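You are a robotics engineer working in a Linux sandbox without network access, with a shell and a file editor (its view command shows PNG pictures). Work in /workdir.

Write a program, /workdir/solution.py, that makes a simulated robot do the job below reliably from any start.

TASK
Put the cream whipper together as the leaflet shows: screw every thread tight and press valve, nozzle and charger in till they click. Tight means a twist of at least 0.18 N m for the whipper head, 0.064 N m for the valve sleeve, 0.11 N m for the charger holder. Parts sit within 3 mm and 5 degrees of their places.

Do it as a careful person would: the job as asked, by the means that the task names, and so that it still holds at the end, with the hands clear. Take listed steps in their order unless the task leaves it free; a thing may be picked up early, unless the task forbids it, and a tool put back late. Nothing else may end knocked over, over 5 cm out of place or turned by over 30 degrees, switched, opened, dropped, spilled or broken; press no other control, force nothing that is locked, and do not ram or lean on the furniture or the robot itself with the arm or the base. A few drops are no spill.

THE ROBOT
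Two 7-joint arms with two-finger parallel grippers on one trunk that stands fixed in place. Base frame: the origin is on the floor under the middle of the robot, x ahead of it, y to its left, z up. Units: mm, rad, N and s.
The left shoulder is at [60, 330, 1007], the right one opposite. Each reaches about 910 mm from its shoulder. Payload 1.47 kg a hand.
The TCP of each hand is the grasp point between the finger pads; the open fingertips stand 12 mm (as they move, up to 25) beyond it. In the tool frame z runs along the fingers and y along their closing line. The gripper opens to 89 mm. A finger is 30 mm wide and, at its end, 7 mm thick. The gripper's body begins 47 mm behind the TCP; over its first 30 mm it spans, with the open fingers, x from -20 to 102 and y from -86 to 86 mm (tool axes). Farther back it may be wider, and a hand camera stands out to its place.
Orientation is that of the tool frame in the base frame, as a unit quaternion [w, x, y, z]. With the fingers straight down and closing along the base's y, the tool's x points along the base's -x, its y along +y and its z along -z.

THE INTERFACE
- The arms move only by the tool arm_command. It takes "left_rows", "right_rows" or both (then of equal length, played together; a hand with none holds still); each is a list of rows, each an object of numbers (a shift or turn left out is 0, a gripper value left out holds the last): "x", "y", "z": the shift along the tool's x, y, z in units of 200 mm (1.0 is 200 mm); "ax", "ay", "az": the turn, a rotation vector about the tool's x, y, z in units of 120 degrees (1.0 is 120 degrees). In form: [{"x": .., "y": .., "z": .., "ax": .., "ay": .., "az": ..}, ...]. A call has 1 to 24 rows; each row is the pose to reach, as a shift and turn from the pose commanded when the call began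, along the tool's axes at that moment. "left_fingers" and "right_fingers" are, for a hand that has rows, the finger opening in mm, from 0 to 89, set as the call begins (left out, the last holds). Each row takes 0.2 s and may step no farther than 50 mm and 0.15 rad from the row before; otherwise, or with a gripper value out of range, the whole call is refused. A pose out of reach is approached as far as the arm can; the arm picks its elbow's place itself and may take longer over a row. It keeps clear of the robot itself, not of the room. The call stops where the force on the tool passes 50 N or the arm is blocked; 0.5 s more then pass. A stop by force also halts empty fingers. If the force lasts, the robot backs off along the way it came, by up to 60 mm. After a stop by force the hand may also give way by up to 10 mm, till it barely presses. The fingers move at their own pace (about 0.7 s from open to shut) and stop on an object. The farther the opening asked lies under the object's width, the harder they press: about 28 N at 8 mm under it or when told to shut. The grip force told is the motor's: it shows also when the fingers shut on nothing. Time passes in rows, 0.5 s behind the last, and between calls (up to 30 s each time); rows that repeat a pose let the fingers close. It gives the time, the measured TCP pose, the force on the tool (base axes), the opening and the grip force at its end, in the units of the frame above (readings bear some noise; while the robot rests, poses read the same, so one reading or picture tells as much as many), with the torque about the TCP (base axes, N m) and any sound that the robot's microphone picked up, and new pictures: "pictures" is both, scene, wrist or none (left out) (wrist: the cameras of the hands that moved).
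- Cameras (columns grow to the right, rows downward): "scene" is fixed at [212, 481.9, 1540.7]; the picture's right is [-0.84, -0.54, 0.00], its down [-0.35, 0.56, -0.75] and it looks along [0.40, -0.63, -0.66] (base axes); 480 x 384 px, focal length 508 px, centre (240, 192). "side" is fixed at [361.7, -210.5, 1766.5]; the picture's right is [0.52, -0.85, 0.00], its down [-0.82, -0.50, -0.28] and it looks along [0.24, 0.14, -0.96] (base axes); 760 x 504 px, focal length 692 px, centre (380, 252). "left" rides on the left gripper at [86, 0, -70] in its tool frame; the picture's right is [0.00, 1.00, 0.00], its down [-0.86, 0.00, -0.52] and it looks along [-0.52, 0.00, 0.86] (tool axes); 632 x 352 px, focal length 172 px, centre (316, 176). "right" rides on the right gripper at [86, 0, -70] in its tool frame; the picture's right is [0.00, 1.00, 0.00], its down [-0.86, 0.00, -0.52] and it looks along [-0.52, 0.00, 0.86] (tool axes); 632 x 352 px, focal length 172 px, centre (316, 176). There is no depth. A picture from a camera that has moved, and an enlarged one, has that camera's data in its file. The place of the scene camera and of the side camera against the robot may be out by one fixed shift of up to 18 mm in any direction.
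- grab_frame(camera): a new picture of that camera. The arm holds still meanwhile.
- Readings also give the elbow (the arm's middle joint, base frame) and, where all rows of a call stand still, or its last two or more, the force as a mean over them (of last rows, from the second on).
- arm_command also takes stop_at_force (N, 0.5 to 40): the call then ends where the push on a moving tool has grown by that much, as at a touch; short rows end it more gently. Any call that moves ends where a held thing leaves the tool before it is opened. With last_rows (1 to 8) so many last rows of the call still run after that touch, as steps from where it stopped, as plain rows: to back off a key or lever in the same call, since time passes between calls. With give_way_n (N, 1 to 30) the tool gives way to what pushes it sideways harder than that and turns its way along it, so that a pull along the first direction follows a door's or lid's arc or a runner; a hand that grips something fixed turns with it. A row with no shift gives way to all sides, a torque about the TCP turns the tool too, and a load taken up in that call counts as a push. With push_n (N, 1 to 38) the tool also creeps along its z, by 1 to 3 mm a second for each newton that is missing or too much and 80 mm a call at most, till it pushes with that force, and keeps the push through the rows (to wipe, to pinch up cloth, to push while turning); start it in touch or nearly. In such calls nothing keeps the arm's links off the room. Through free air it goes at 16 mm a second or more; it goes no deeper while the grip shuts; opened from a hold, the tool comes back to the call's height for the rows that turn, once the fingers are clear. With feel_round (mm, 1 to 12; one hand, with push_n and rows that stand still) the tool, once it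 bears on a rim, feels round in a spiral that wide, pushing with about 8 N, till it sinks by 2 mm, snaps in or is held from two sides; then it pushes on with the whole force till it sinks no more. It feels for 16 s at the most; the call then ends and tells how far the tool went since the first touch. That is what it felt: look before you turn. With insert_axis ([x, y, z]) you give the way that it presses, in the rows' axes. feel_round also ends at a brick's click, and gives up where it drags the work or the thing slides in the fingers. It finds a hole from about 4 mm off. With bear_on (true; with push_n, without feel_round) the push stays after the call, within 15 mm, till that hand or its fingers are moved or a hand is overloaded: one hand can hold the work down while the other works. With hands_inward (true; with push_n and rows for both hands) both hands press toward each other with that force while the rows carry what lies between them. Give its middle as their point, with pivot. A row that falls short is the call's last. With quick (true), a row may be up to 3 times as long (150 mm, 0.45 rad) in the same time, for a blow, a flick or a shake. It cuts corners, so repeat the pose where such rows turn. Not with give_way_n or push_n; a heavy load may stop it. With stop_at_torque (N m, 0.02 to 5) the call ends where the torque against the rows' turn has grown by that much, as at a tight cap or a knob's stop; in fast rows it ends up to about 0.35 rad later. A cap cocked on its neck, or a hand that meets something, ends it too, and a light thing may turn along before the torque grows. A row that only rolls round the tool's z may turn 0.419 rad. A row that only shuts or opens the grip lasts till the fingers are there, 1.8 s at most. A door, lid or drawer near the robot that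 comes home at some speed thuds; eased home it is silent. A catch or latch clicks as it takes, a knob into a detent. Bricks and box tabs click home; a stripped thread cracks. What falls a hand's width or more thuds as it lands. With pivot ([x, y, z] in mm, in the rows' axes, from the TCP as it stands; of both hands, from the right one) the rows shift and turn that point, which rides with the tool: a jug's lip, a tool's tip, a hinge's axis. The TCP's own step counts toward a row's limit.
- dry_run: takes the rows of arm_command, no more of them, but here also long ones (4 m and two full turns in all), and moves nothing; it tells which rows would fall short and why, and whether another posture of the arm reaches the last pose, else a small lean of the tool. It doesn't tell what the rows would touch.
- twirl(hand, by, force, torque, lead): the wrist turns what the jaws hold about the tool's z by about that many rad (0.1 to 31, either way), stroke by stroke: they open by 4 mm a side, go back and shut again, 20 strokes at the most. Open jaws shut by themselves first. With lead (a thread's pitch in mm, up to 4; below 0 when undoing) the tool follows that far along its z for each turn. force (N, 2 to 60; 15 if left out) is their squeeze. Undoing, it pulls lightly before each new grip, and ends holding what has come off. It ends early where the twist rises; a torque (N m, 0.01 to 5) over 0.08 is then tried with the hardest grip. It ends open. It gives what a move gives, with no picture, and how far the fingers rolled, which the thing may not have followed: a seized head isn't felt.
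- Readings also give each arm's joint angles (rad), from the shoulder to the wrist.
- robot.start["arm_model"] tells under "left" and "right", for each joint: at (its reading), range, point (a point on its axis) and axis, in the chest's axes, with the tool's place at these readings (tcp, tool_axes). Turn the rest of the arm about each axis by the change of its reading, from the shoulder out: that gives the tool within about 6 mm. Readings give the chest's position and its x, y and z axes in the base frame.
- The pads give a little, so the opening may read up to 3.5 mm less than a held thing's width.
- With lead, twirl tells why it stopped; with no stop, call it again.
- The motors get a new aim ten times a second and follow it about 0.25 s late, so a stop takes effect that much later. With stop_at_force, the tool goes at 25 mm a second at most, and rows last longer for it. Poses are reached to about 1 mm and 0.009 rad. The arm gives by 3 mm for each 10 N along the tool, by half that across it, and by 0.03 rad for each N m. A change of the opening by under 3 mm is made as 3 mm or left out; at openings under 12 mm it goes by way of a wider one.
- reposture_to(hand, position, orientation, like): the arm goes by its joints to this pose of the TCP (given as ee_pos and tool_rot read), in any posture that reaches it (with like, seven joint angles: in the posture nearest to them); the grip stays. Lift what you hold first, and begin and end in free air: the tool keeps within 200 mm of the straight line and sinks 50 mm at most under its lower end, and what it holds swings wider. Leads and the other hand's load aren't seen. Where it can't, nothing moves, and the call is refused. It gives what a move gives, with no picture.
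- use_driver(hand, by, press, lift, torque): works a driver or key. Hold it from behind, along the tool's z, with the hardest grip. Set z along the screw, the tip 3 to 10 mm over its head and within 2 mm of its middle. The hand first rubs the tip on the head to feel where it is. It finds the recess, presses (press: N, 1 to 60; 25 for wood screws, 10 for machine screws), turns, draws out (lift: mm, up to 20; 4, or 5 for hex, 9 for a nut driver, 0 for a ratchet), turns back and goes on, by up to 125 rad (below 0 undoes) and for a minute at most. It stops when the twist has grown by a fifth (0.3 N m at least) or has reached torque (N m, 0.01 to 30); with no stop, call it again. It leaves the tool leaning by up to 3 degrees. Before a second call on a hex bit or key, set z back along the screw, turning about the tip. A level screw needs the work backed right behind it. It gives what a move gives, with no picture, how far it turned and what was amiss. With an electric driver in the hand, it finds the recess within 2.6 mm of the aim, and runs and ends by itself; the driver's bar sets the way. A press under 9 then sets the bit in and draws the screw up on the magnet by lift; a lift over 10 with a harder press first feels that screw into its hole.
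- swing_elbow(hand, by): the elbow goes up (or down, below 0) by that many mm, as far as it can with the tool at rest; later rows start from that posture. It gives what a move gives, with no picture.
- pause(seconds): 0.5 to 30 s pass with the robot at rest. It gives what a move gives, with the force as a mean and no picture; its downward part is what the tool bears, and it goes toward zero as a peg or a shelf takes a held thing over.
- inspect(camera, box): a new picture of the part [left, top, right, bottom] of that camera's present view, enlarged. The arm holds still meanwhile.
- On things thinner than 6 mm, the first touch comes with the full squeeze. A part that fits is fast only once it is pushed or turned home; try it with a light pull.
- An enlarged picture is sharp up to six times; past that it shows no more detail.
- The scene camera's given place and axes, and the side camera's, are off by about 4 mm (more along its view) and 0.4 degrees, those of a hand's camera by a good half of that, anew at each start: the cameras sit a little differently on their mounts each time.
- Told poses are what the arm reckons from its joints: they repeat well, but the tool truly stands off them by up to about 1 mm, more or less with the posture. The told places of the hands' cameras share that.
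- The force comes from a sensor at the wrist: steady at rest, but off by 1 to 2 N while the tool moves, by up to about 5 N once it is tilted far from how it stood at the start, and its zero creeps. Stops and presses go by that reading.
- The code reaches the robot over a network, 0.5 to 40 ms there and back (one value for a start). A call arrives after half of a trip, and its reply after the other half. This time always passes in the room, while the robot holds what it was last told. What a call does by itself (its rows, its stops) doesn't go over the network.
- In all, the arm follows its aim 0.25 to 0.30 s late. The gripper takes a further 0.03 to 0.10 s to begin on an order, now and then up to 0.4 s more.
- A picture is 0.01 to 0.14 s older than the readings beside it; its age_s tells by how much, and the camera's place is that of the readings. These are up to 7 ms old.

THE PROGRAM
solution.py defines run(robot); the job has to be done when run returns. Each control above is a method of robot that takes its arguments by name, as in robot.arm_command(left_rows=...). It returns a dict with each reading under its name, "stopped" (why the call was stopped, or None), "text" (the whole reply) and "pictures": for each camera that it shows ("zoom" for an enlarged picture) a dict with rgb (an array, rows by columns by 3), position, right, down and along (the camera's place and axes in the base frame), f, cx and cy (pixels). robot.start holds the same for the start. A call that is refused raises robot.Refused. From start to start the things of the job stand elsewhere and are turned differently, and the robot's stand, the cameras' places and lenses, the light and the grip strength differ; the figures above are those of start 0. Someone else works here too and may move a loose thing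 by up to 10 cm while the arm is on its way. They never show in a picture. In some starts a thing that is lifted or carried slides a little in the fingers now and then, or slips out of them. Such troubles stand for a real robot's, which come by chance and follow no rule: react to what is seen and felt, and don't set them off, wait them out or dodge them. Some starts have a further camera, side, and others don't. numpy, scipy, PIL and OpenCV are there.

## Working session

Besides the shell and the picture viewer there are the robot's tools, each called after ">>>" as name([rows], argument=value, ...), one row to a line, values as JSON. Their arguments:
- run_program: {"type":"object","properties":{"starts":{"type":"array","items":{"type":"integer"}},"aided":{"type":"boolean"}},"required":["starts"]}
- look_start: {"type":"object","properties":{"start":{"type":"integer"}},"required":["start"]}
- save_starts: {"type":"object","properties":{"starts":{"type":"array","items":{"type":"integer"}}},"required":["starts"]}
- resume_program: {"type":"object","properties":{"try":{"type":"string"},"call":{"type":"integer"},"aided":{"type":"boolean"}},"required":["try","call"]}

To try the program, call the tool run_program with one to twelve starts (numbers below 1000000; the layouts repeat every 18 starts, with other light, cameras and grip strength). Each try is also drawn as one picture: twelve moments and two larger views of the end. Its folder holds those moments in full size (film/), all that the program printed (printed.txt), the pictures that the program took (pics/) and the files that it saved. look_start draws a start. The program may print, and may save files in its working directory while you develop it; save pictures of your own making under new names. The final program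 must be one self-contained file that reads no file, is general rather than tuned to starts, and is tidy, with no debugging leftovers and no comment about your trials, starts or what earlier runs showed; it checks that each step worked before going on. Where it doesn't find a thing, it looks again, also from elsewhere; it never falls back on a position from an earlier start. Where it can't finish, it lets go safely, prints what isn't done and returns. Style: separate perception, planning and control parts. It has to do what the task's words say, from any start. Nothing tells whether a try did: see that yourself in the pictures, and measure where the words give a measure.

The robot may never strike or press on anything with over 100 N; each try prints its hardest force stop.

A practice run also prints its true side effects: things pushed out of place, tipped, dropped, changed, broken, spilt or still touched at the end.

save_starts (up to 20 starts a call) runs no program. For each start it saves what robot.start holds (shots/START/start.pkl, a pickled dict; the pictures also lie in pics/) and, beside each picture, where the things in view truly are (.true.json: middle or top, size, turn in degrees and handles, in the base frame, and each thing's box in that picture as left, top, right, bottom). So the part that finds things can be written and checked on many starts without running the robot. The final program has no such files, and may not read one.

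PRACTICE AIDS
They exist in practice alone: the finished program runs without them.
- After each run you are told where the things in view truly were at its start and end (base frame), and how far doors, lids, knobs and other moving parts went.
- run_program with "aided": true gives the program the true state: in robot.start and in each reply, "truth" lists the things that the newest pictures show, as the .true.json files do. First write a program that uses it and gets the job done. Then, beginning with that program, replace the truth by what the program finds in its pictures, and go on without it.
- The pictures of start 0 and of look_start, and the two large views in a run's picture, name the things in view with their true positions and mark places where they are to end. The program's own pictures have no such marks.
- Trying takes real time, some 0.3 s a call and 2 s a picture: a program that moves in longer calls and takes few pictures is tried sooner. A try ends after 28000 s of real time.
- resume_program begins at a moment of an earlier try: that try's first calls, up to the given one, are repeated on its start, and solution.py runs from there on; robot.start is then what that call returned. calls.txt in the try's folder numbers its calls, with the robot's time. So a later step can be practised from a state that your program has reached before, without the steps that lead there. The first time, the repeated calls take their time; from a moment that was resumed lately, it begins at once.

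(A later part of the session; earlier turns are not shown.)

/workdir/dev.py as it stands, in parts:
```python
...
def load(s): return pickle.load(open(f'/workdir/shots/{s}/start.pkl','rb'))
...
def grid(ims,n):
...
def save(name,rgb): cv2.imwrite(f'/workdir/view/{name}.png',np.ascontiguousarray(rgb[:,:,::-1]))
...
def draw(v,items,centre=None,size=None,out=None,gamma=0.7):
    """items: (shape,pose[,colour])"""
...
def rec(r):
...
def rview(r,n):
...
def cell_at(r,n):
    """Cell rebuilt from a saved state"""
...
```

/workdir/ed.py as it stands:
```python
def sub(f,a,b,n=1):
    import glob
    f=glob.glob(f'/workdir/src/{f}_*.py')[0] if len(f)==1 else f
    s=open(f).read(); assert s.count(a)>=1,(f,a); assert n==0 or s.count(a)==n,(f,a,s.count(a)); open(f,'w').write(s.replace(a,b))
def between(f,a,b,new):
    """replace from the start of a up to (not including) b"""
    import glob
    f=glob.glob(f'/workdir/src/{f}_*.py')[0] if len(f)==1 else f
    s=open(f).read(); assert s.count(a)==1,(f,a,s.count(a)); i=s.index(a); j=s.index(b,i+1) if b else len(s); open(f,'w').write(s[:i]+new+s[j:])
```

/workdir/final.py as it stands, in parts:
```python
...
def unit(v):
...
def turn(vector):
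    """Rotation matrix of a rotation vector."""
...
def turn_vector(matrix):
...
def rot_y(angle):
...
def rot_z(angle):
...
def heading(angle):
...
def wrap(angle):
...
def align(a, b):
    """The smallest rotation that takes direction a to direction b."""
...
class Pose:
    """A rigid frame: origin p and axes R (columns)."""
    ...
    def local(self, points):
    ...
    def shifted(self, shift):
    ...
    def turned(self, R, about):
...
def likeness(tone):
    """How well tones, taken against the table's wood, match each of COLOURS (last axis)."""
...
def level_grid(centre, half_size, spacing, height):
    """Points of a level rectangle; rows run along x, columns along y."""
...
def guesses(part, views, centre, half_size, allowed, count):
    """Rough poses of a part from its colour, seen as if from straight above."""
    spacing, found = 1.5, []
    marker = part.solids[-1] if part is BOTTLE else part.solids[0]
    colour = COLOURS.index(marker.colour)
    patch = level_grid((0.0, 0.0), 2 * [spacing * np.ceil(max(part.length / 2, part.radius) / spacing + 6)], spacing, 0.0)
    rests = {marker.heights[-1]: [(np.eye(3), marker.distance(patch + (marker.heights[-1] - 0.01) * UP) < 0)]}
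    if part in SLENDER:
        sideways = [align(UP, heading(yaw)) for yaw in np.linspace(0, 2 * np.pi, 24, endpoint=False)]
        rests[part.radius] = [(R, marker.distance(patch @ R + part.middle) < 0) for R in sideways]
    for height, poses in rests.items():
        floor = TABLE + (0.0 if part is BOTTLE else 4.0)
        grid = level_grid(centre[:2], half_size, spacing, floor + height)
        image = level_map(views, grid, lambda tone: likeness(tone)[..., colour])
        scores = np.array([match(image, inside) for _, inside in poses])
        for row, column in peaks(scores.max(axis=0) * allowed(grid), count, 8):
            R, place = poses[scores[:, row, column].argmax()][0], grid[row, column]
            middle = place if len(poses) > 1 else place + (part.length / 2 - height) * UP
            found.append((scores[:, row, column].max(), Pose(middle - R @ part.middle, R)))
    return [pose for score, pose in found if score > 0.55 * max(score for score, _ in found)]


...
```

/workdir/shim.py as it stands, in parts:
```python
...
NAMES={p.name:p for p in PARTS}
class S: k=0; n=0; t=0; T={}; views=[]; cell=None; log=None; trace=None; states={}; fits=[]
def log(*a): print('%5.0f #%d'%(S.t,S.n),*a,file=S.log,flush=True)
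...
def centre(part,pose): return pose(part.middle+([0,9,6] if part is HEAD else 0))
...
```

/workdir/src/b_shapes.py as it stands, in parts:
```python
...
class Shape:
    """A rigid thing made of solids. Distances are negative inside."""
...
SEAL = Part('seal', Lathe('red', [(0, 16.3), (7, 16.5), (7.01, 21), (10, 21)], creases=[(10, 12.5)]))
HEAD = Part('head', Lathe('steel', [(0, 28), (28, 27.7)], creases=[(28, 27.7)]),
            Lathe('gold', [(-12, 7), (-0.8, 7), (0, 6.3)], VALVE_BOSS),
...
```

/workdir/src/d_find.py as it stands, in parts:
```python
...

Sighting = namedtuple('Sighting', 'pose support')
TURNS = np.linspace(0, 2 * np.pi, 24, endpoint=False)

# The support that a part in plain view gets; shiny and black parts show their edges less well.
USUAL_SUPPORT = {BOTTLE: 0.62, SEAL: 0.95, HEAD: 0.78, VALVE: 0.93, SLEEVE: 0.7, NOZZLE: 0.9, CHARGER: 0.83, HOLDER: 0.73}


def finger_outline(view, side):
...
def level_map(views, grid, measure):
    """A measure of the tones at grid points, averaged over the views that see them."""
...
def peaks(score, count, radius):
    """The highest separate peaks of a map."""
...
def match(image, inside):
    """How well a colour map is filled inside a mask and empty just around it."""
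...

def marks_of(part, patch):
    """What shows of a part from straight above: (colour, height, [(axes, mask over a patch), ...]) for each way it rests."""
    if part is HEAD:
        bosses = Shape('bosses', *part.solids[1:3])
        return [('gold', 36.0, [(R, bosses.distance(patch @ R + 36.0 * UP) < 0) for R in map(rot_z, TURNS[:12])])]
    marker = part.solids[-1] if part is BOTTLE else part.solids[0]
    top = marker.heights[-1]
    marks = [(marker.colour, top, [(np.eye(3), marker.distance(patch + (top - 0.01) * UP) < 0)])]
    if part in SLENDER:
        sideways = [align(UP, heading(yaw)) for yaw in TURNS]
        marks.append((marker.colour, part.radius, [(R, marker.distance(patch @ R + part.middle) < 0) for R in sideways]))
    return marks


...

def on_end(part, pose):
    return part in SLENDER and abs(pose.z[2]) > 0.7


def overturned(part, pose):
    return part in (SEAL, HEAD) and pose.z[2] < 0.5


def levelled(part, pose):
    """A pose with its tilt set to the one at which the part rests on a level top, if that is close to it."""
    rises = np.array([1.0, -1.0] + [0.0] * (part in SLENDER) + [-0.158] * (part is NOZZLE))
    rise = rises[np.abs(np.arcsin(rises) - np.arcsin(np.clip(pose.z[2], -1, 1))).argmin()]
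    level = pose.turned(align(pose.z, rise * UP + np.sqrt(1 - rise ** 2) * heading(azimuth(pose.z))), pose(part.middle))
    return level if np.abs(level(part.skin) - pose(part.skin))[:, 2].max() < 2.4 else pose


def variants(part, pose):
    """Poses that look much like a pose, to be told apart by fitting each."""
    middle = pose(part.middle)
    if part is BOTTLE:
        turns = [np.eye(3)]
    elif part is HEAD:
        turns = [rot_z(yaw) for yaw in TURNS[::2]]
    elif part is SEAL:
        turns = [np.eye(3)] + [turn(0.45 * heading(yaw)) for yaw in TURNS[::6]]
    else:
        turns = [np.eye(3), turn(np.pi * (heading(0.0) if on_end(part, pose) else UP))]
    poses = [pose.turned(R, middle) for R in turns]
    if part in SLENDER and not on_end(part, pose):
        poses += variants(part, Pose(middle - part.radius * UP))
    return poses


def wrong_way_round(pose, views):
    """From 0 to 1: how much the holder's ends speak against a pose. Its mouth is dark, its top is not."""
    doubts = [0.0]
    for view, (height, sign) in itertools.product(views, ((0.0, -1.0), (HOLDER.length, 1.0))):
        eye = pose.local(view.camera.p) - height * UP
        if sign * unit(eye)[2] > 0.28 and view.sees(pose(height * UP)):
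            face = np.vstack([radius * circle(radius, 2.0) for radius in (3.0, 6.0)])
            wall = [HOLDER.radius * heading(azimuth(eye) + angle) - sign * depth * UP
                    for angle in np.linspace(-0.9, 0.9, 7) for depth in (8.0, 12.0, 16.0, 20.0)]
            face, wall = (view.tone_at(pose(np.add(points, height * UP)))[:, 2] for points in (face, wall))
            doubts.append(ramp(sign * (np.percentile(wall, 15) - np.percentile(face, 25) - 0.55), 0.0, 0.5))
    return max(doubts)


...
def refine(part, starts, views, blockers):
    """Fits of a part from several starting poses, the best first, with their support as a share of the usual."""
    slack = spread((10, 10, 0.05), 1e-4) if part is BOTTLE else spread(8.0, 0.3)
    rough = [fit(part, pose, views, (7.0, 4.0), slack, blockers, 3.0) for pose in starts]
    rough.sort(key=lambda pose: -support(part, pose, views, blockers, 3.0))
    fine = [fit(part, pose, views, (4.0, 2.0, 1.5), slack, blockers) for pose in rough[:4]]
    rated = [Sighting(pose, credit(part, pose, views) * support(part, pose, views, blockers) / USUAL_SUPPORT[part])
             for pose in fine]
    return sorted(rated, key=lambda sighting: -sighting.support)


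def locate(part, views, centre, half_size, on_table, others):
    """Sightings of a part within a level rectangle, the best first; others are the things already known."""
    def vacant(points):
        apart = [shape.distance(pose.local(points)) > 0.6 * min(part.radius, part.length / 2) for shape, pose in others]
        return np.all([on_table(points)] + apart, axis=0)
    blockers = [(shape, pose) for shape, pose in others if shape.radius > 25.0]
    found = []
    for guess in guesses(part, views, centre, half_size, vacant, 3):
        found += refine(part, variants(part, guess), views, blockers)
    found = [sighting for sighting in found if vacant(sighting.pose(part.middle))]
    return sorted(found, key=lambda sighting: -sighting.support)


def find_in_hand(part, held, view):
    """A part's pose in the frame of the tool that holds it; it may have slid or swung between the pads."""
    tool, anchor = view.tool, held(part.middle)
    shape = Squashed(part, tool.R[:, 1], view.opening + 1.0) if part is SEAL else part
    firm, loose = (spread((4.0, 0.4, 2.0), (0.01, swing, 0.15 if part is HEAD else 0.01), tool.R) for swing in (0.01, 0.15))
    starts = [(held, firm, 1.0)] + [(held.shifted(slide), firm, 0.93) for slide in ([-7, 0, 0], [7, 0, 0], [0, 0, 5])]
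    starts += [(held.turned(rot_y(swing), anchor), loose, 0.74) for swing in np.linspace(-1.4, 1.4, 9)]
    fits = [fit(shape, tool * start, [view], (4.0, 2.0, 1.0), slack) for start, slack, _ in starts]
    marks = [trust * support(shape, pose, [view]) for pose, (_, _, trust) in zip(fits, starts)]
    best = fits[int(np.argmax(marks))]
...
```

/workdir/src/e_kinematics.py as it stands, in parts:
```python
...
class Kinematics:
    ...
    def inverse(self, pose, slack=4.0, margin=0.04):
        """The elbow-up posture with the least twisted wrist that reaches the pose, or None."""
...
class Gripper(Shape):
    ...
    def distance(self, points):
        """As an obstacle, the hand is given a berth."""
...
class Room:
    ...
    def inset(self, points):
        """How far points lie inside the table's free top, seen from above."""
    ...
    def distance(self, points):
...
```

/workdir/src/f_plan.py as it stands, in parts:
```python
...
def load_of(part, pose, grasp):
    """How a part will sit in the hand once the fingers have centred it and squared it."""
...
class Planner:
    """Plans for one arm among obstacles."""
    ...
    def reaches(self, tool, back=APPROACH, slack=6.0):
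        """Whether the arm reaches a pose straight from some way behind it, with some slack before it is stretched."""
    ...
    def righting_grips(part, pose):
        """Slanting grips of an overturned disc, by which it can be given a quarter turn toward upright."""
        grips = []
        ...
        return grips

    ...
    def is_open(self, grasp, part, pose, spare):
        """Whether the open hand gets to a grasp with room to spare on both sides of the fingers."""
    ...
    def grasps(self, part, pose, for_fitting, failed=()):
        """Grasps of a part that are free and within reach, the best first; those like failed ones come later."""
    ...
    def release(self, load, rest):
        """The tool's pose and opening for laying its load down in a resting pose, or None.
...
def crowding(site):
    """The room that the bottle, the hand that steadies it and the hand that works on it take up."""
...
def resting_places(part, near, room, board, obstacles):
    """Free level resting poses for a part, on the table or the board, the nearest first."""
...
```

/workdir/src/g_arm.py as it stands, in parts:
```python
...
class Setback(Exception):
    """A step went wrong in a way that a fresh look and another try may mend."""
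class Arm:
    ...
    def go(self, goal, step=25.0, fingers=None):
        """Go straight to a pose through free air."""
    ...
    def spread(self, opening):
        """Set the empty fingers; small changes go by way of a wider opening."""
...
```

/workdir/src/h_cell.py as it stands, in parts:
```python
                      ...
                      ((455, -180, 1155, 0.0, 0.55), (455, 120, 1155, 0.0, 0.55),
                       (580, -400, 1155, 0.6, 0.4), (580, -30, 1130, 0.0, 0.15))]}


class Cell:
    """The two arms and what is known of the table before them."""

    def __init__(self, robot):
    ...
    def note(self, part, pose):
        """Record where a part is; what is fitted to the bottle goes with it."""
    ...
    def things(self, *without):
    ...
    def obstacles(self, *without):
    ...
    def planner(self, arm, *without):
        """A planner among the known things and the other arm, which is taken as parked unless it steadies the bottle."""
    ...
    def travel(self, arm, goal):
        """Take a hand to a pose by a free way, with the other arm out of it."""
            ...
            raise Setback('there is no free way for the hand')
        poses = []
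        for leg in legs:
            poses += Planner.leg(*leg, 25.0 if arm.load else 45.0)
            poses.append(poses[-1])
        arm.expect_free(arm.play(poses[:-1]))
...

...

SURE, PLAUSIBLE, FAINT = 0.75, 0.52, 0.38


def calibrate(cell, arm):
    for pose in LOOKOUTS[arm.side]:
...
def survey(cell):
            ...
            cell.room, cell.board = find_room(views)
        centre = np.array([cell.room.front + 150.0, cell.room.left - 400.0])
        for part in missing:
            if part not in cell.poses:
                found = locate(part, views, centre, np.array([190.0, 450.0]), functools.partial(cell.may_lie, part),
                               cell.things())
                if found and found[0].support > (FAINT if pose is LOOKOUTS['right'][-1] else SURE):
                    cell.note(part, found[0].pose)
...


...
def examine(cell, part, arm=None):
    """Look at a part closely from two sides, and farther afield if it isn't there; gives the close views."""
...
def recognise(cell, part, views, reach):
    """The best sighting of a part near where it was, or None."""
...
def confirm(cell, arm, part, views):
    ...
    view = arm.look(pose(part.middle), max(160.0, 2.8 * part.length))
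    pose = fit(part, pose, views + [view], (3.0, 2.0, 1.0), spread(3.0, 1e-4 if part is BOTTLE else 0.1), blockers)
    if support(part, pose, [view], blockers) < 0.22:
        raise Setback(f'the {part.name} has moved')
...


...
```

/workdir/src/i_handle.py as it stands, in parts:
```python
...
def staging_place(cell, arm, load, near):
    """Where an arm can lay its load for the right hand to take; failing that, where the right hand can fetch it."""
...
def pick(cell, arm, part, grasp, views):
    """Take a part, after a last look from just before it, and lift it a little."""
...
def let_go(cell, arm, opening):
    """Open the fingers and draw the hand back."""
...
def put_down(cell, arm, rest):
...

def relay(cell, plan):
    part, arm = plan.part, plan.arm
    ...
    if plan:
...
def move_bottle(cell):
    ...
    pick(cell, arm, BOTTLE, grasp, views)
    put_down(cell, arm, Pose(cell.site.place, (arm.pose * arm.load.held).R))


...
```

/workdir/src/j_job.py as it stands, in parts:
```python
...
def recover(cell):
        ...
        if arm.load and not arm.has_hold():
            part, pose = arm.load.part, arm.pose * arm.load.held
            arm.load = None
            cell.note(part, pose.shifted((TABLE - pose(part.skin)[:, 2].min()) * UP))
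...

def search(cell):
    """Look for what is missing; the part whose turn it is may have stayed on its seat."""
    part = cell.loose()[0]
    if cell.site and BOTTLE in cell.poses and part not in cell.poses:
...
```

View /workdir/view/a.png

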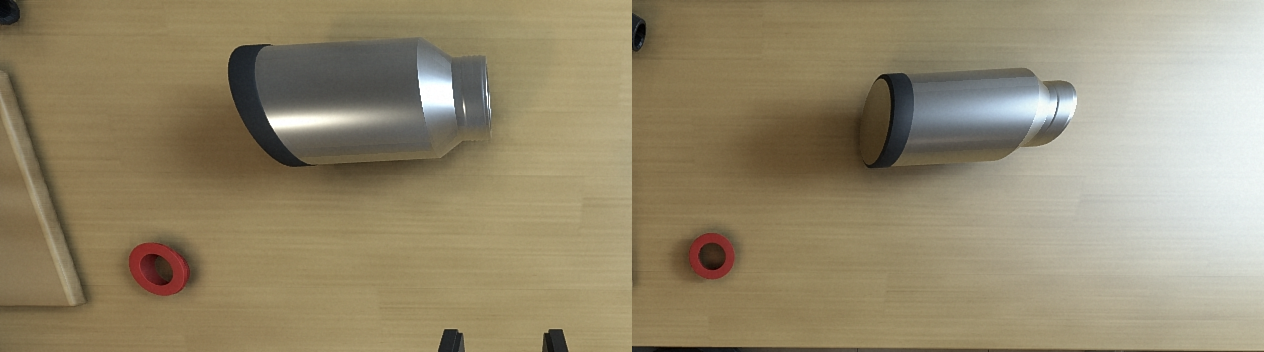

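```bash
cd /workdir && python lg.py 42 37 330 372 | cut -c1-140; python lg.py 42 36 198 206 | cut -c1-140;  python lg.py 42 39 214 230 | cut -c1-140; python - <<'E'
from dev import *
r='042_start37'
ns=[v['n'] for v in rec(r)['views'] if v['rgb'] is not None]
print(ns)
ims=[cv2.resize(rview(r,n).rgb,None,fx=.4,fy=.4,interpolation=cv2.INTER_AREA) for n in [n for n in ns if n>410][:4]]
save('a',grid(ims,2))
E
```

```text
== 042_start37
330 >> Setback: injected drop.
335  see seal at [ 596.1 -353.9 785. ] tilt0 az0 ERR[0.1 2.1 0. ] t0 s1.01 [333, 335]
337  see seal at [ 596.3 -353.9 785. ] tilt0 az0 ERR[ 0.3 2.1 -0. ] t0 s0.98 [337]
337 PICK right seal cost2.6 open55 lean22
340  confirm seal at [ 596.3 -353.7 785. ] tilt0 az0 ERR[0.3 2.3 0. ] t0
344  holds w27.0 f1.9
344 PUT [ 594.5 -436.5 785. ]
353  see seal at [ 593.1 -438.6 785. ] tilt0 az-0 ERR[-0.9 0.4 -0. ] t0 s1.02 [351, 353]
353 PICK right seal cost0.0 open55 lean0
357  confirm seal at [ 593.4 -437.4 785. ] tilt0 az-0 ERR[-0.6 1.6 0. ] t0
361  holds w27.0 f3.2
363  whipper s0.73 bottle at [ 626.2 -303.9 847.5] tilt0 az0 ERR[ 0.2 1.1 -0.5] t0
364  inhand s0.95 seal at [ 578. -342. 936.2] tilt0 az55 ERR[-1. 0. -0.8] t0 moved [-0.8 0.2 0.3] 0.3deg 364
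366  lower True off [-0.1 -0.1 4.4]
372  see seal at [ 626.2 -304.3 914. ] tilt1 az54 ERR[-0.8 0.7 1. ] t0 s1.01 [370, 372]
372  whipper s0.55 bottle at [ 625.7 -304. 847.5] tilt0 az0 ERR[-0.3 1. -0.5] t0
372 >> The seal is fitted.
== 042_start36
198 >> Setback: injected drop.
203  see seal at [ 479.8 -508.2 784. ] tilt8 az-1 ERR[ 0.8 0.8 -1. ] t0 s1.04 [201, 203]
== 042_start39
214 >> Setback: injected drop.
219  see seal NONE [217, 219]
223  see seal at [ 720.6 -411.4 792.1] tilt28 az5 ERR[-10.4 8.6 7.1] t0 s0.65 [221, 223]
227  see seal at [ 730.3 -419.4 785. ] tilt0 az-0 ERR[-0.7 0.6 0. ] t0 s1.01 [225, 227]
227 PICK right seal cost0.0 open55 lean0
230  confirm seal at [ 730.4 -419.8 785. ] tilt0 az-0 ERR[-0.6 0.2 -0. ] t0
[16, 27, 431, 444, 458, 471, 493, 506, 520, 533, 555, 568, 582, 594, 616, 629, 643, 656]
```

View /workdir/view/a.png

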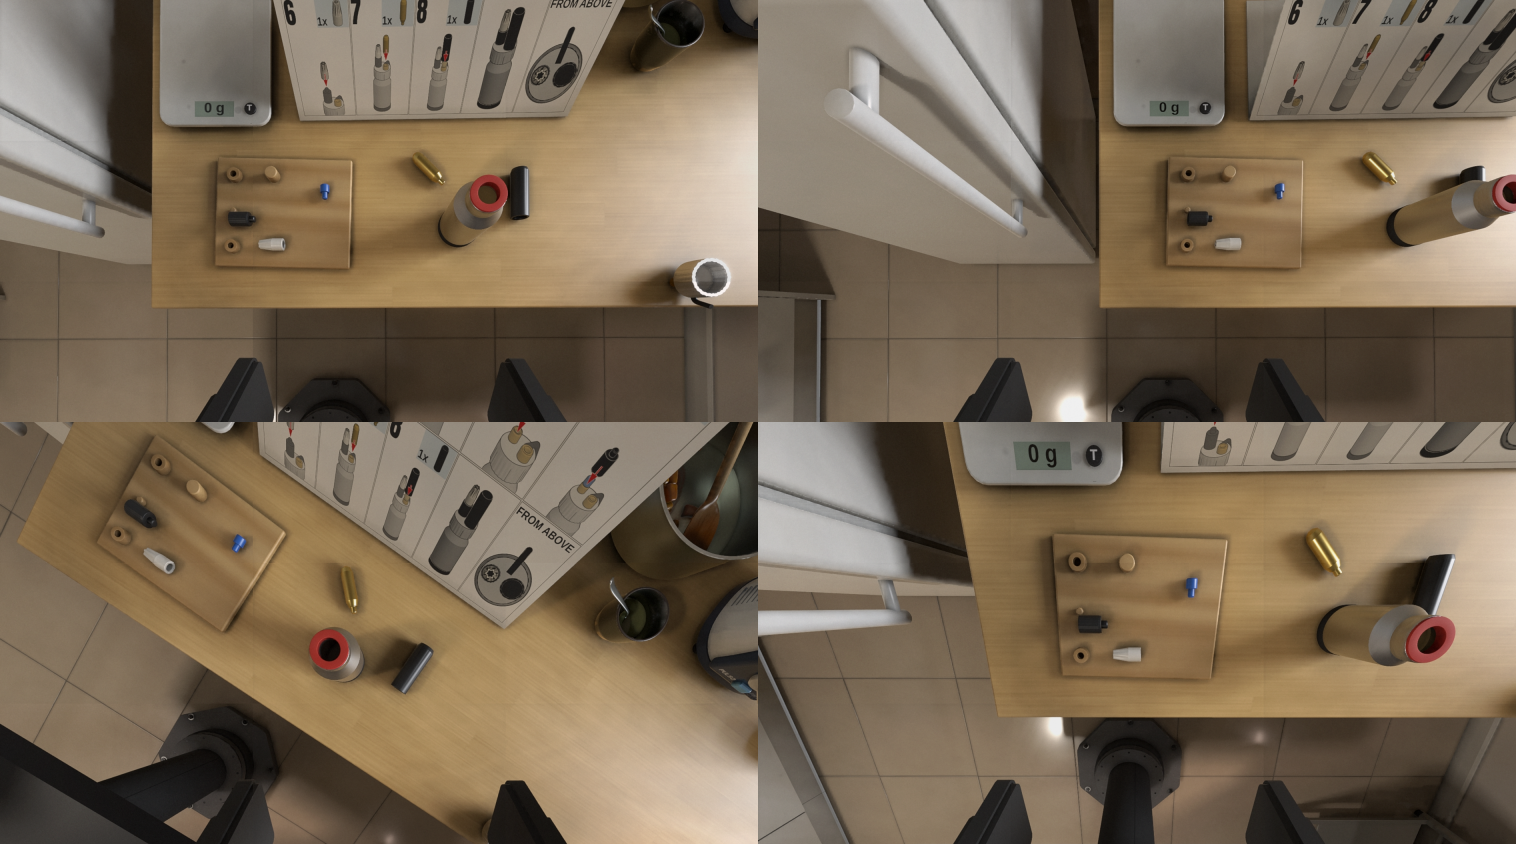

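```bash
cd /workdir && python - <<'E'
from ed import *
sub('b',"creases=[(28, 27.7)]),","creases=[(0, 22.5), (28, 27.7)]),")
sub('h',"SURE, PLAUSIBLE, FAINT = 0.75, 0.52, 0.38\n\n\n","")
sub('d',"""CHARGER: 0.83, HOLDER: 0.73}
""","""CHARGER: 0.83, HOLDER: 0.73}
SURE, PLAUSIBLE, FAINT = 0.75, 0.52, 0.38
""")
between('d','def marks_of(','def on_end(','''def marks_of(part, patch, upset):
    """What shows of a part from straight above, for each way in which it usually rests, or rests when upset."""
    body, marker = part.solids[0], part.solids[-1 if part is BOTTLE else 0]
    lying = Mark(part.colour, part.radius, part.radius,
                 [(R, body.distance(patch @ R + part.middle) < 0) for R in (align(UP, heading(yaw)) for yaw in TURNS)])
    standing = Mark(marker.colour, part.length, part.length / 2,
                    [(np.eye(3), marker.distance(patch + (part.length + 0.05 * (part is BOTTLE) - 0.01) * UP) < 0)])
    if part is HEAD:
        bosses = Shape('bosses', *part.solids[1:3])
        upright = Mark('gold', 36.0, 14.0, [(R, bosses.distance(patch @ R + 36.0 * UP) < 0) for R in map(rot_z, TURNS[:12])])
        return [lying, Mark('steel', 40.0, 26.0, [(rot_y(np.pi), standing.masks[0][1])])] if upset else [upright]
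    if upset:
        return [lying] if part is BOTTLE else []
    return [standing, lying] if part in SLENDER else [standing]


def guesses(part, views, centre, half_size, allowed, upset):
    """Rough poses of a part from its colour, seen as if from straight above."""
    spacing, found = 1.5, []
    patch = level_grid((0.0, 0.0), 2 * [spacing * np.ceil(max(part.length / 2, part.radius) / spacing + 6)], spacing, 0.0)
    for mark in marks_of(part, patch, upset):
        grid = level_grid(centre[:2], half_size, spacing, TABLE + (0.0 if part is BOTTLE else 4.0) + mark.height)
        image = level_map(views, grid, lambda tone: likeness(tone)[..., COLOURS.index(mark.colour)])
        scores = np.array([match(image, inside) for _, inside in mark.masks])
        for row, column in peaks(scores.max(axis=0) * allowed(grid), 3, 8):
            R = mark.masks[scores[:, row, column].argmax()][0]
            middle = grid[row, column] + (mark.middle_height - mark.height) * UP
            found.append((scores[:, row, column].max(), Pose(middle - R @ part.middle, R)))
    return [pose for score, pose in found if score > 0.55 * max(score for score, _ in found)]


''')
sub('d',"(part.length + 0.05 * (part is BOTTLE) - 0.01) * UP","(marker.heights[-1] - 0.01) * UP")
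sub('d',"Sighting = namedtuple('Sighting', 'pose support')\n","Sighting = namedtuple('Sighting', 'pose support')\nMark = namedtuple('Mark', 'colour height middle_height masks')\n")
sub('d',"return part in (SEAL, HEAD) and pose.z[2] < 0.5","return part not in SLENDER and pose.z[2] < 0.5")
sub('d',"[1.0, -1.0] + [0.0] * (part in SLENDER) + [-0.158]","[1.0, -1.0, 0.0] + [-0.158]")
between('d','def variants(','def wrong_way_round','''def variants(part, pose):
    """Poses that look much like a pose, to be told apart by fitting each."""
    middle, lying = pose(part.middle), abs(pose.z[2]) < 0.7
    poses = [pose]
    if lying or part in SLENDER:
        poses.append(pose.turned(turn(np.pi * (UP if lying else heading(0.0))), middle))
    if part is HEAD:
        poses = [pose * Pose([0, 0, 0], rot_z(yaw)) for pose in poses for yaw in TURNS[::2]]
    elif part is SEAL:
        poses += [pose.turned(turn(0.45 * heading(yaw)), middle) for yaw in TURNS[::6]]
    elif part in SLENDER and lying:
        poses += variants(part, Pose(middle - part.radius * UP))
    return poses


''')
sub('d',"""    slack = spread((10, 10, 0.05), 1e-4) if part is BOTTLE else spread(8.0, 0.3)
""","""    slack = spread((10, 10, 0.05), 1e-4) if part is BOTTLE and not overturned(part, starts[0]) else spread(8.0, 0.3)
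""")
between('d',"    found = []\n    for guess in","def find_in_hand",'''    found = []
    for upset in (False, True):
        if not any(sighting.support > SURE for sighting in found):
            for guess in guesses(part, views, centre, half_size, vacant, upset):
                found += [sighting for sighting in refine(part, variants(part, guess), views, blockers)
                          if vacant(sighting.pose(part.middle))]
    return sorted(found, key=lambda sighting: -sighting.support)


''')
sub('h',"""    pose = fit(part, pose, views + [view], (3.0, 2.0, 1.0), spread(3.0, 1e-4 if part is BOTTLE else 0.1), blockers)
""","""    slack = spread(3.0, 1e-4 if part is BOTTLE and not overturned(part, pose) else 0.1)
    pose = fit(part, pose, views + [view], (3.0, 2.0, 1.0), slack, blockers)
""")
sub('h',"(580, -400, 1155, 0.6, 0.4), (580, -30, 1130, 0.0, 0.15))]}","(580, -400, 1155, 0.6, 0.4), (500, -560, 1155, 0.0, 0.45), (580, -30, 1130, 0.0, 0.15))]}")
sub('h',"""        centre = np.array([cell.room.front + 150.0, cell.room.left - 400.0])
        for part in missing:
            if part not in cell.poses:
                found = locate(part, views, centre, np.array([190.0, 450.0]), functools.partial(cell.may_lie, part),
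                               cell.things())
""","""        corners = np.array([[cell.room.front - 40.0, RIGHTMOST], [cell.room.front + 340.0, cell.room.left + 50.0]])
        for part in missing:
            if part not in cell.poses:
                found = locate(part, views, corners.mean(axis=0), np.ptp(corners, axis=0) / 2,
                               functools.partial(cell.may_lie, part), cell.things())
""")
sub('h',"\n\nclass Cell:","RIGHTMOST = -760.0\n\n\nclass Cell:")
sub('h',"""        poses = []
        for leg in legs:
            poses += Planner.leg(*leg, 25.0 if arm.load else 45.0)
""","""        poses, step = [], 45.0 if not arm.load else 8.0 if arm.load.part is BOTTLE else 25.0
        for leg in legs:
            poses += Planner.leg(*leg, step)
""")
sub('f','Slanting grips of an overturned disc','Slanting grips of an overturned part')
sub('i',"""    put_down(cell, arm, Pose(cell.site.place, (arm.pose * arm.load.held).R))
""","""    put_away(cell, arm)
""")
sub('i',"def relay(cell, plan):",'''def put_away(cell, arm):
    """Set the bottle upright at its site, or lay any other load where it is handy."""
    part, pose = arm.load.part, arm.pose * arm.load.held
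    if part is BOTTLE:
        rests = (Pose(cell.site.place, rot_z(yaw) @ align(pose.z, UP) @ pose.R) for yaw in sorted(wrap(TURNS), key=abs))
        rest = next((rest for rest in rests if cell.planner(arm).release(arm.load, rest)), None)
    else:
        rest = staging_place(cell, arm, arm.load, pose.p)
    if rest is None:
        raise Setback(f'there is no place to lay the {part.name} down')
    put_down(cell, arm, rest)


def relay(cell, plan):''')
between('j',"            part, pose = arm.load.part, arm.pose * arm.load.held\n            rest = Pose(cell.site","\n\ndef search","            put_away(cell, arm)\n")
E
sed -n 1,16p src/h_cell.py; cat >> shim.py <<'E'
def capsize(names):
    """dev: before the bottle is steadied/moved, turn parts over gently by 'righting' them the wrong way"""
    f=J.lay_out; todo=list(names)
    def w(c):
        if not todo or c.site is None: return f(c)
        part=NAMES[todo[0]]
        if part not in c.examined: examine(c,part); return
        if part is not BOTTLE and (np.linalg.norm(c.poses[BOTTLE].p-c.site.place)>12): return f(c)
        todo.pop(0); a=c.right; views=examine(c,part,a); true=c.poses[part]
        flip=Pose(2*part.middle,rot_y(np.pi)); virt=true*flip
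        for g in c.planner(a,part).grasps(part,virt,False):
            if c.planner(a,part).is_open(g,part,true,1.): break
        else: log('no capsize grasp'); return
        log('CAPSIZE',part.name); pick(c,a,part,g,views); L=a.load
        for rest in resting_places(part,true.p,c.room,c.board,c.obstacles()+([] if part is BOTTLE else crowding(c.site)))[::3]:
          if c.room.inset(rest.p)<90: continue
          for yaw in (0,1.5,-1.5,3.1):
            tool=rest*Pose([0,0,0],rot_z(yaw))*flip*L.held.inverse(); lean=turn_vector(align(tool.z,-UP))
            tool=tool.turned(turn(max(np.linalg.norm(lean)-(1.2 if part is SEAL else .7),0)*unit(lean)),rest(part.middle))
            tool=tool.shifted((rest.p[2]+(14 if part is SEAL else 4)-(tool*L.held)(part.skin)[:,2].min())*UP); pl=c.planner(a)
            if pl.reaches(tool) and pl.gap([tool],L.width+14,L)[0]>1.5 and pl.gap([tool.shifted(20*UP)],L.width,L)[0]>9:
                c.travel(a,tool.shifted(20*UP)); a.go(tool,5.); let_go(c,a,L.width+14); c.note(part,rest); c.examined.discard(part); return
        log('no capsize place'); raise Setback('x')
    J.lay_out=w
E
cat > solution.py <<'E'
import sys; sys.path[:0]=['/workdir']
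import shim
def run(robot):
    k=int(abs(robot.start['left_ee_pos'][0])*10)
    shim.capsize([['bottle','seal','head'],['seal','head','head']][k%2])
    shim.run(robot)
E
OMP_NUM_THREADS=1 python sv.py all 041_start18 041_start25 2>&1 | tail; cat sv.py | head -30
```

```text
from g_arm import *
# ---8<---
# ============================================================================ control: the two arms and what they know

PARKS = {'left': Pose([330.0, 330.0, 1120.0], tool_axes(0.0, 0.2)),
         'right': Pose([330.0, -400.0, 1120.0], tool_axes(0.0, 0.2))}
LOOKOUTS = {'left': [Pose([440.0, 130.0, 1155.0], tool_axes(0.0, 0.45)), Pose([480.0, 30.0, 1130.0], tool_axes(0.0, 0.7))],
            'right': [Pose([x, y, z], tool_axes(bearing, lean)) for x, y, z, bearing, lean in
                      ((455, -180, 1155, 0.0, 0.55), (455, 120, 1155, 0.0, 0.55),
                       (580, -400, 1155, 0.6, 0.4), (500, -560, 1155, 0.0, 0.45), (580, -30, 1130, 0.0, 0.15))]}
RIGHTMOST = -760.0


class Cell:
    """The two arms and what is known of the table before them."""

Traceback (most recent call last):
  File "/workdir/sv.py", line 8, in <module>
    for d in sorted(glob.glob(f'/workdir/runs/{int(r):03d}_start*'),key=lambda d:int(d.split('start')[-1])):
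                                               ~~~^^^
ValueError: invalid literal for int() with base 10: '041_start18'
"""survey eval: python sv.py parts runs..."""
import sys,time,glob
from dev import *
from h_cell import *
import shim
names=sys.argv[1].split(',')
for r in sys.argv[2:]:
  for d in sorted(glob.glob(f'/workdir/runs/{int(r):03d}_start*'),key=lambda d:int(d.split('start')[-1])):
    r=d.split('/')[-1]; R=rec(r)
    ns=[v['n'] for v in R['views'] if v['rgb'] is not None][:2]; V=[rview(r,n) for n in ns]
    st=R['states'][min(k for k in R['states'] if k>0)]; c=cell_at(r,min(k for k in R['states'] if k>0)); T=V[1].e['truth']; out=[]
    centre=np.array([c.room.front+150,c.room.left-400]); known=[]
    for part in (BOTTLE, HEAD, SEAL, HOLDER, CHARGER, SLEEVE, NOZZLE, VALVE):
        if part.name in names or names==['all']:
            t=time.time(); f=locate(part,V,centre,np.array([190.,450.]),c.room.may_hold,known)
            E=[np.linalg.norm(shim.centre(part,s.pose)-T[part.name]['centre']) for s in f]
            other=max([s.support for s,e in zip(f,E) if e>25],default=0)
            out.append('%s e%.0f s%.2f/%.2f'%(part.name[:3],E[0],f[0].support,other) if f else part.name+' NONE')
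            if f: known.append((part,f[0].pose))
        elif part is BOTTLE: known.append((part,c.poses[part]))
    print(r,' '.join(out),flush=True)
```

```bash
cd /workdir && OMP_NUM_THREADS=1 python sv.py all 42 2>&1 | tail; python - <<'E'
from dev import *
from h_cell import *
import shim,time,sys
r='042_start37'; V=[rview(r,n) for n in (431,444,458)]; c=cell_at(r,410); c.poses.pop(HEAD,None)
t=time.time(); f=locate(HEAD,V,np.array([c.room.front+150,-250.]),np.array([190.,510.]),c.room.may_hold,c.things()); print([(s.pose(HEAD.middle),s.pose.z,round(s.support,2)) for s in f[:5]],time.time()-t)
r='042_start38'; V=[rview(r,n) for n in (89,91)]; c=cell_at(r,87); shim.S.T=V[-1].e['truth']; shim.S.n=91; c.poses={shim.NAMES[k]:Pose(*q) for k,q in V[0].e['poses'].items()}
t=time.time(); s=shim.H.recognise(c,BOTTLE,V,60.); print(time.time()-t)
V=[rview(r,n) for n in (94,97)];  s=shim.H.recognise(c,BOTTLE,V,140.)
E
```

```text
042_start36 bot e1 s1.10/0.00 hea e2 s1.03/0.29 sea e1 s1.03/0.00 hol e2 s1.10/0.29 cha e1 s1.13/0.79 sle e1 s1.05/0.29 noz e3 s1.01/0.58 val e2 s1.01/0.00
042_start37 bot e2 s1.00/0.44 hea e2 s0.98/0.25 sea e3 s1.03/0.00 hol e3 s1.06/0.47 cha e2 s1.06/0.58 sle e3 s1.25/0.24 noz e4 s1.08/0.57 val e3 s0.82/0.00
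042_start38 bot e1 s1.04/0.29 hea e2 s1.02/0.35 sea e1 s0.99/0.00 hol e1 s1.09/0.37 cha e1 s0.99/0.67 sle e2 s0.99/0.42 noz e1 s1.07/0.54 val e1 s0.99/0.00
042_start39 bot e1 s1.04/0.45 hea e1 s1.03/0.00 sea e1 s1.02/0.00 hol e1 s0.95/0.19 cha e2 s1.02/0.23 sle e2 s1.21/0.36 noz e1 s1.09/0.54 val e1 s1.02/0.00
[(array([ 534.8, -658.3,  805. ]), array([-0.1, -0.1, -1. ]), np.float64(0.54)), (array([ 534.5, -658. ,  805.2]), array([-0.1, -0.1, -1. ]), np.float64(0.48)), (array([ 526.5, -695.6,  807.8]), array([ 0. ,  0.1, -1. ]), np.float64(0.44)), (array([ 529. , -657.4,  804.5]), array([-0.2, -0. , -1. ]), np.float64(0.44)), (array([ 529.1, -657.7,  803.7]), array([-0.2,  0. , -1. ]), np.float64(0.39))] 15.407973051071167
    0 #91   see bottle NONE [89, 91]
1.3873584270477295
    0 #91   see bottle NONE [94, 97]
```

```bash
cd /workdir && python - <<'E'
from dev import *
from h_cell import *
import shim,time,sys
r='042_start38'; c=cell_at(r,87)
ims=[]
for ns in ((89,91),(94,97)):
    V=[rview(r,n) for n in ns]; c.poses={shim.NAMES[k]:Pose(*q) for k,q in V[0].e['poses'].items()}
    m=c.poses[BOTTLE](BOTTLE.middle); print(m,V[-1].e['truth']['bottle']['centre'])
    G=guesses(BOTTLE,V,m,np.array([140,140.]),c.room.may_hold,True)
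    for g in G:
        f=refine(BOTTLE,variants(BOTTLE,g),V,[]); print(g(BOTTLE.middle),g.z,[(s.pose(BOTTLE.middle),s.pose.z,round(s.support,2)) for s in f])
    grid_=level_grid(m[:2],(140,140),1.,TABLE+31); im=level_map(V,grid_,lambda t:likeness(t)[...,5]); ims.append(cv2.resize((np.dstack([im]*3)*255).astype(np.uint8),(352,352)))
    ims.append(draw(V[0],[(BOTTLE,g) for g in G[:1]])[:,150:502])
save('a',grid(ims,4))
E
```

```text
[ 553.2 -326.4  847.8] [600.0, -351.0, 811.0]
[ 606.7 -350.9  811. ] [-0. -1.  0.] [(array([ 599.8, -350.7,  810.3]), array([ 0.1, -1. ,  0. ]), np.float64(0.73)), (array([ 606.9, -350. ,  801.8]), array([0. , 1. , 0.2]), np.float64(0.29))]
[ 617.2 -400.4  811. ] [ 0.3 -1.   0. ] [(array([ 616.7, -398.8,  813.6]), array([ 0.4, -0.9, -0.1]), np.float64(0.23)), (array([ 615.2, -395.4,  813.8]), array([-0.4,  0.9,  0. ]), np.float64(0.19))]
[ 553.2 -326.4  847.8] [600.0, -351.0, 811.0]
[ 606.7 -346.4  811. ] [-0. -1.  0.] [(array([ 606.3, -348. ,  801.8]), array([ 0., -1., -0.]), np.float64(0.4)), (array([ 608.6, -349.5,  809.7]), array([-0. ,  1. ,  0.1]), np.float64(0.28))]
```

View /workdir/view/a.png

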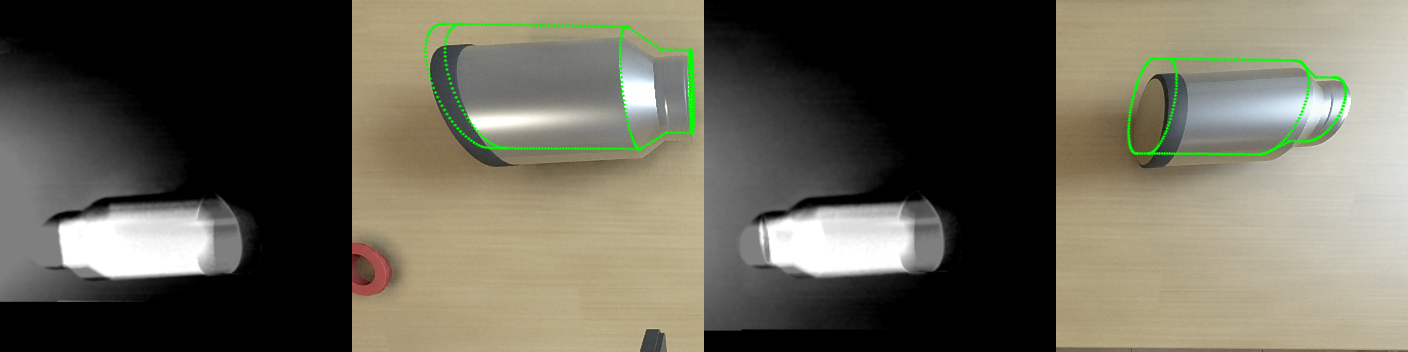

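```bash
cd /workdir && python - <<'E'
from ed import *
between('d',"    slack = spread((10, 10, 0.05), 1e-4) if part is BOTTLE","    rough.sort(","""    upset = overturned(part, starts[0])
    slack = spread((10, 10, 0.05), 1e-4) if part is BOTTLE and not upset else spread(8.0, 0.3)
    rough = [fit(part, pose, views, (14.0, 9.0, 4.0) if upset else (7.0, 4.0), slack, blockers, 3.0) for pose in starts]
""")
sub('d',"guesses(part, views, centre, half_size, vacant, upset):","guesses(part, views, centre, half_size + upset * part.length / 2, vacant, upset):")
E
python - <<'E'
from dev import *
from h_cell import *
import shim,time,sys
r='042_start38'; V=[rview(r,n) for n in (89,91)]; c=cell_at(r,87); shim.S.T=V[-1].e['truth']; shim.S.n=91; c.poses={shim.NAMES[k]:Pose(*q) for k,q in V[0].e['poses'].items()}
t=time.time(); s=shim.H.recognise(c,BOTTLE,V,60.); print(time.time()-t)
V=[rview(r,n) for n in (94,97)];  s=shim.H.recognise(c,BOTTLE,V,140.)
c.note(BOTTLE,s.pose); t=time.time()
for g in itertools.islice(c.planner(c.right,BOTTLE).grasps(BOTTLE,s.pose,False),3):
    L=load_of(BOTTLE,s.pose,g); print(g.tool.local(s.pose(BOTTLE.middle)),g.tool.z,g.cost,time.time()-t,[int(bool(c.planner(c.right,BOTTLE).release(L,Pose(c.site.place,rot_z(y)@align(s.pose.z,UP)@s.pose.R)))) for y in TURNS])
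E
```

```text
    0 #91   see bottle at [ 599.5 -350.6  811. ] tilt90 az-87 ERR[-0.5  0.4 -0. ] t90 s0.74 [89, 91]
1.6833302974700928
    0 #91   see bottle at [ 599.6 -350.4  811. ] tilt90 az-87 ERR[-0.4  0.6 -0. ] t90 s0.78 [94, 97]
[ 0.  -0.  10.6] [-0.   0.7 -0.7] 1.8455252219382967 0.0367131233215332 [1, 1, 1, 0, 0, 0, 0, 0, 1, 1, 1, 1, 1, 1, 1, 1, 1, 0, 1, 1, 1, 1, 1, 1]
[-7.  -0.  10.6] [-0.   0.8 -0.6] 2.06629449833717 0.1434011459350586 [1, 1, 1, 1, 0, 0, 0, 0, 1, 1, 1, 1, 1, 1, 1, 1, 1, 1, 1, 1, 1, 1, 1, 1]
[ 0.   0.  15.6] [-0.   0.7 -0.7] 2.1955252219382966 0.24561285972595215 [1, 1, 1, 0, 0, 0, 0, 0, 1, 1, 1, 1, 1, 1, 1, 1, 1, 0, 0, 1, 1, 1, 1, 1]
```

>>> run_program(starts=[40,41,42,43], aided=true)

```text
start 40: the program ran to its end; ended at 1576 s after 1489 calls; force stops 0; side effects: whip holder on the floor; picture: runs/043_start40/film.png
truly, at the start (base frame, mm): whipper bottle middle [620.0, -285.0, 847.0], turned -76.0 degrees; red seal middle [636.0, -163.0, 785.0], turned 90.0 degrees; whipper head middle [479.0, -123.0, 807.0], turned -8.0 degrees; blue valve middle [704.0, -163.0, 787.0], turned 74.0 degrees; valve sleeve middle [580.0, 22.0, 801.0], turned -10.0 degrees; star nozzle middle [510.0, 118.0, 788.0], turned 118.0 degrees; cream charger middle [541.0, -10.0, 799.0], turned 0.0 degrees; charger holder middle [487.0, -225.0, 794.0], turned -142.0 degrees; whipper parts board middle [572.0, -16.0, 794.0], turned -91.0 degrees
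truly, at the end (base frame, mm): whipper bottle middle [535.0, -377.0, 847.0], turned 133.0 degrees; red seal middle [626.0, -180.0, 785.0], turned 51.0 degrees; whipper head middle [634.0, -489.0, 800.0], turned -134.0 degrees; blue valve middle [704.0, -163.0, 787.0], turned 74.0 degrees; valve sleeve middle [580.0, 22.0, 801.0], turned -10.0 degrees; star nozzle middle [588.0, -43.0, 798.0], turned -45.0 degrees; cream charger middle [541.0, -10.0, 799.0], turned 0.0 degrees; charger holder middle [630.0, -612.0, 14.0], turned -86.0 degrees; whipper parts board middle [572.0, -16.0, 794.0], turned -91.0 degrees; kitchen scale tare button middle [754.0, 15.0, 799.0], slid to -0.0 (shut 0.0, open 2.0); freezer door middle [668.0, 558.0, 1265.0], turned to 0.0 degrees (shut 0.0, open 112.0); leaflet middle [852.0, -250.0, 913.0], turned -90.0 degrees; kitchen scale middle [840.0, 70.0, 789.0], turned -90.0 degrees
truly, parts that move: freezer door turns from 0 (shut) to 112 (open) degrees: 0 at the start, 0 to 0 on the way, 0 at the end; kitchen scale tare button slides from 0 (shut) to 2 (open) mm: -0 at the start, -0 to -0 on the way, -0 at the end; blender speed dial turns from 0 (shut) to 135 (open) degrees: 0 at the start, 0 to 0 on the way, 0 at the end; pulse button slides from 0 (shut) to 3 (open) mm: -0 at the start, -0 to -0 on the way, -0 at the end

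start 41: the program ran to its end; ended at 1350 s after 789 calls; force stops 0; side effects: none; picture: runs/043_start41/film.png
truly, at the start (base frame, mm): whipper bottle middle [597.0, -176.0, 847.0], turned -92.0 degrees; red seal middle [518.0, -201.0, 785.0], turned -20.0 degrees; whipper head middle [630.0, 11.0, 810.0], turned -134.0 degrees; blue valve middle [631.0, 234.0, 787.0], turned 110.0 degrees; valve sleeve middle [523.0, -108.0, 791.0], turned -73.0 degrees; star nozzle middle [444.0, 79.0, 788.0], turned -178.0 degrees; cream charger middle [674.0, -72.0, 789.0], turned 147.0 degrees; charger holder middle [570.0, 236.0, 794.0], turned 71.0 degrees; whipper parts board middle [545.0, 75.0, 794.0], turned -90.0 degrees; kitchen scale tare button middle [704.0, 115.0, 799.0], slid to -0.0 (shut 0.0, open 2.0)
truly, at the end (base frame, mm): whipper bottle middle [584.0, -328.0, 847.0], turned 95.0 degrees; red seal middle [585.0, -328.0, 913.0], turned -43.0 degrees; whipper head middle [593.0, -325.0, 920.0], turned -73.0 degrees; blue valve middle [580.0, -312.0, 941.0], turned -72.0 degrees; valve sleeve middle [580.0, -312.0, 946.0], turned -85.0 degrees; star nozzle middle [580.0, -312.0, 974.0], turned -106.0 degrees; cream charger middle [589.0, -342.0, 964.0], turned -94.0 degrees; charger holder middle [589.0, -341.0, 966.0], turned 140.0 degrees
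truly, parts that move: kitchen scale tare button slides from 0 (shut) to 2 (open) mm: -0 at the start, -0 to -0 on the way, -0 at the end; blender speed dial turns from 0 (shut) to 135 (open) degrees: 0 at the start, 0 to 0 on the way, 0 at the end; pulse button slides from 0 (shut) to 3 (open) mm: -0 at the start, -0 to -0 on the way, -0 at the end

start 42: the program ran to its end; ended at 1816 s after 1016 calls; force stops 0; side effects: none; picture: runs/043_start42/film.png
truly, at the start (base frame, mm): whipper bottle middle [670.0, -124.0, 847.0], turned -111.0 degrees; red seal middle [560.0, -31.0, 785.0], turned 66.0 degrees; whipper head middle [528.0, 120.0, 804.0], turned 134.0 degrees; blue valve middle [750.0, 128.0, 787.0], turned -7.0 degrees; valve sleeve middle [688.0, -23.0, 791.0], turned -22.0 degrees; star nozzle middle [576.0, 259.0, 788.0], turned 96.0 degrees; cream charger middle [700.0, 267.0, 789.0], turned 145.0 degrees; charger holder middle [646.0, 157.0, 803.0], turned -113.0 degrees
truly, at the end (base frame, mm): whipper bottle middle [657.0, -242.0, 847.0], turned 164.0 degrees; red seal middle [657.0, -241.0, 913.0], turned -162.0 degrees; whipper head middle [666.0, -243.0, 920.0], turned -94.0 degrees; blue valve middle [658.0, -226.0, 941.0], turned -128.0 degrees; valve sleeve middle [658.0, -226.0, 946.0], turned -128.0 degrees; star nozzle middle [658.0, -226.0, 974.0], turned -66.0 degrees; cream charger middle [656.0, -257.0, 964.0], turned -37.0 degrees; charger holder middle [656.0, -256.0, 966.0], turned -82.0 degrees
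truly, parts that move: kitchen scale tare button slides from 0 (shut) to 2 (open) mm: -0 at the start, -0 to -0 on the way, -0 at the end; blender speed dial turns from 0 (shut) to 135 (open) degrees: 0 at the start, 0 to 0 on the way, 0 at the end; pulse button slides from 0 (shut) to 3 (open) mm: -0 at the start, -0 to -0 on the way, -0 at the end

start 43: the program ran to its end; ended at 496 s after 319 calls; force stops 0; side effects: none; picture: runs/043_start43/film.png
truly, at the start (base frame, mm): whipper bottle middle [625.0, -49.0, 847.0], turned -75.0 degrees; red seal middle [621.0, 66.0, 793.0], turned -4.0 degrees; whipper head middle [509.0, -66.0, 800.0], turned 162.0 degrees; blue valve middle [738.0, 184.0, 787.0], turned -56.0 degrees; valve sleeve middle [461.0, 224.0, 791.0], turned 8.0 degrees; star nozzle middle [491.0, 189.0, 788.0], turned -150.0 degrees; cream charger middle [546.0, 268.0, 799.0], turned -105.0 degrees; charger holder middle [702.0, 276.0, 793.0], turned -15.0 degrees; whipper parts board middle [595.0, 175.0, 794.0], turned -90.0 degrees
truly, at the end (base frame, mm): whipper bottle middle [577.0, -350.0, 847.0], turned -75.0 degrees; red seal middle [622.0, 66.0, 793.0], turned -5.0 degrees; whipper head middle [586.0, -53.0, 800.0], turned -1.0 degrees; blue valve middle [628.0, -1.0, 787.0], turned 90.0 degrees; valve sleeve middle [546.0, 37.0, 791.0], turned -90.0 degrees; star nozzle middle [527.0, -20.0, 788.0], turned 21.0 degrees; cream charger middle [567.0, -151.0, 789.0], turned -89.0 degrees; charger holder middle [644.0, -141.0, 794.0], turned -180.0 degrees; leaflet middle [837.0, -56.0, 913.0], turned -90.0 degrees; teaspoon middle [842.0, -376.0, 834.0], turned -75.0 degrees; small black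 cup middle [848.0, -405.0, 808.0], turned -90.0 degrees
truly, parts that move: kitchen scale tare button slides from 0 (shut) to 2 (open) mm: -0 at the start, -0 to -0 on the way, -0 at the end; blender speed dial turns from 0 (shut) to 135 (open) degrees: 0 at the start, 0 to 0 on the way, 0 at the end
```

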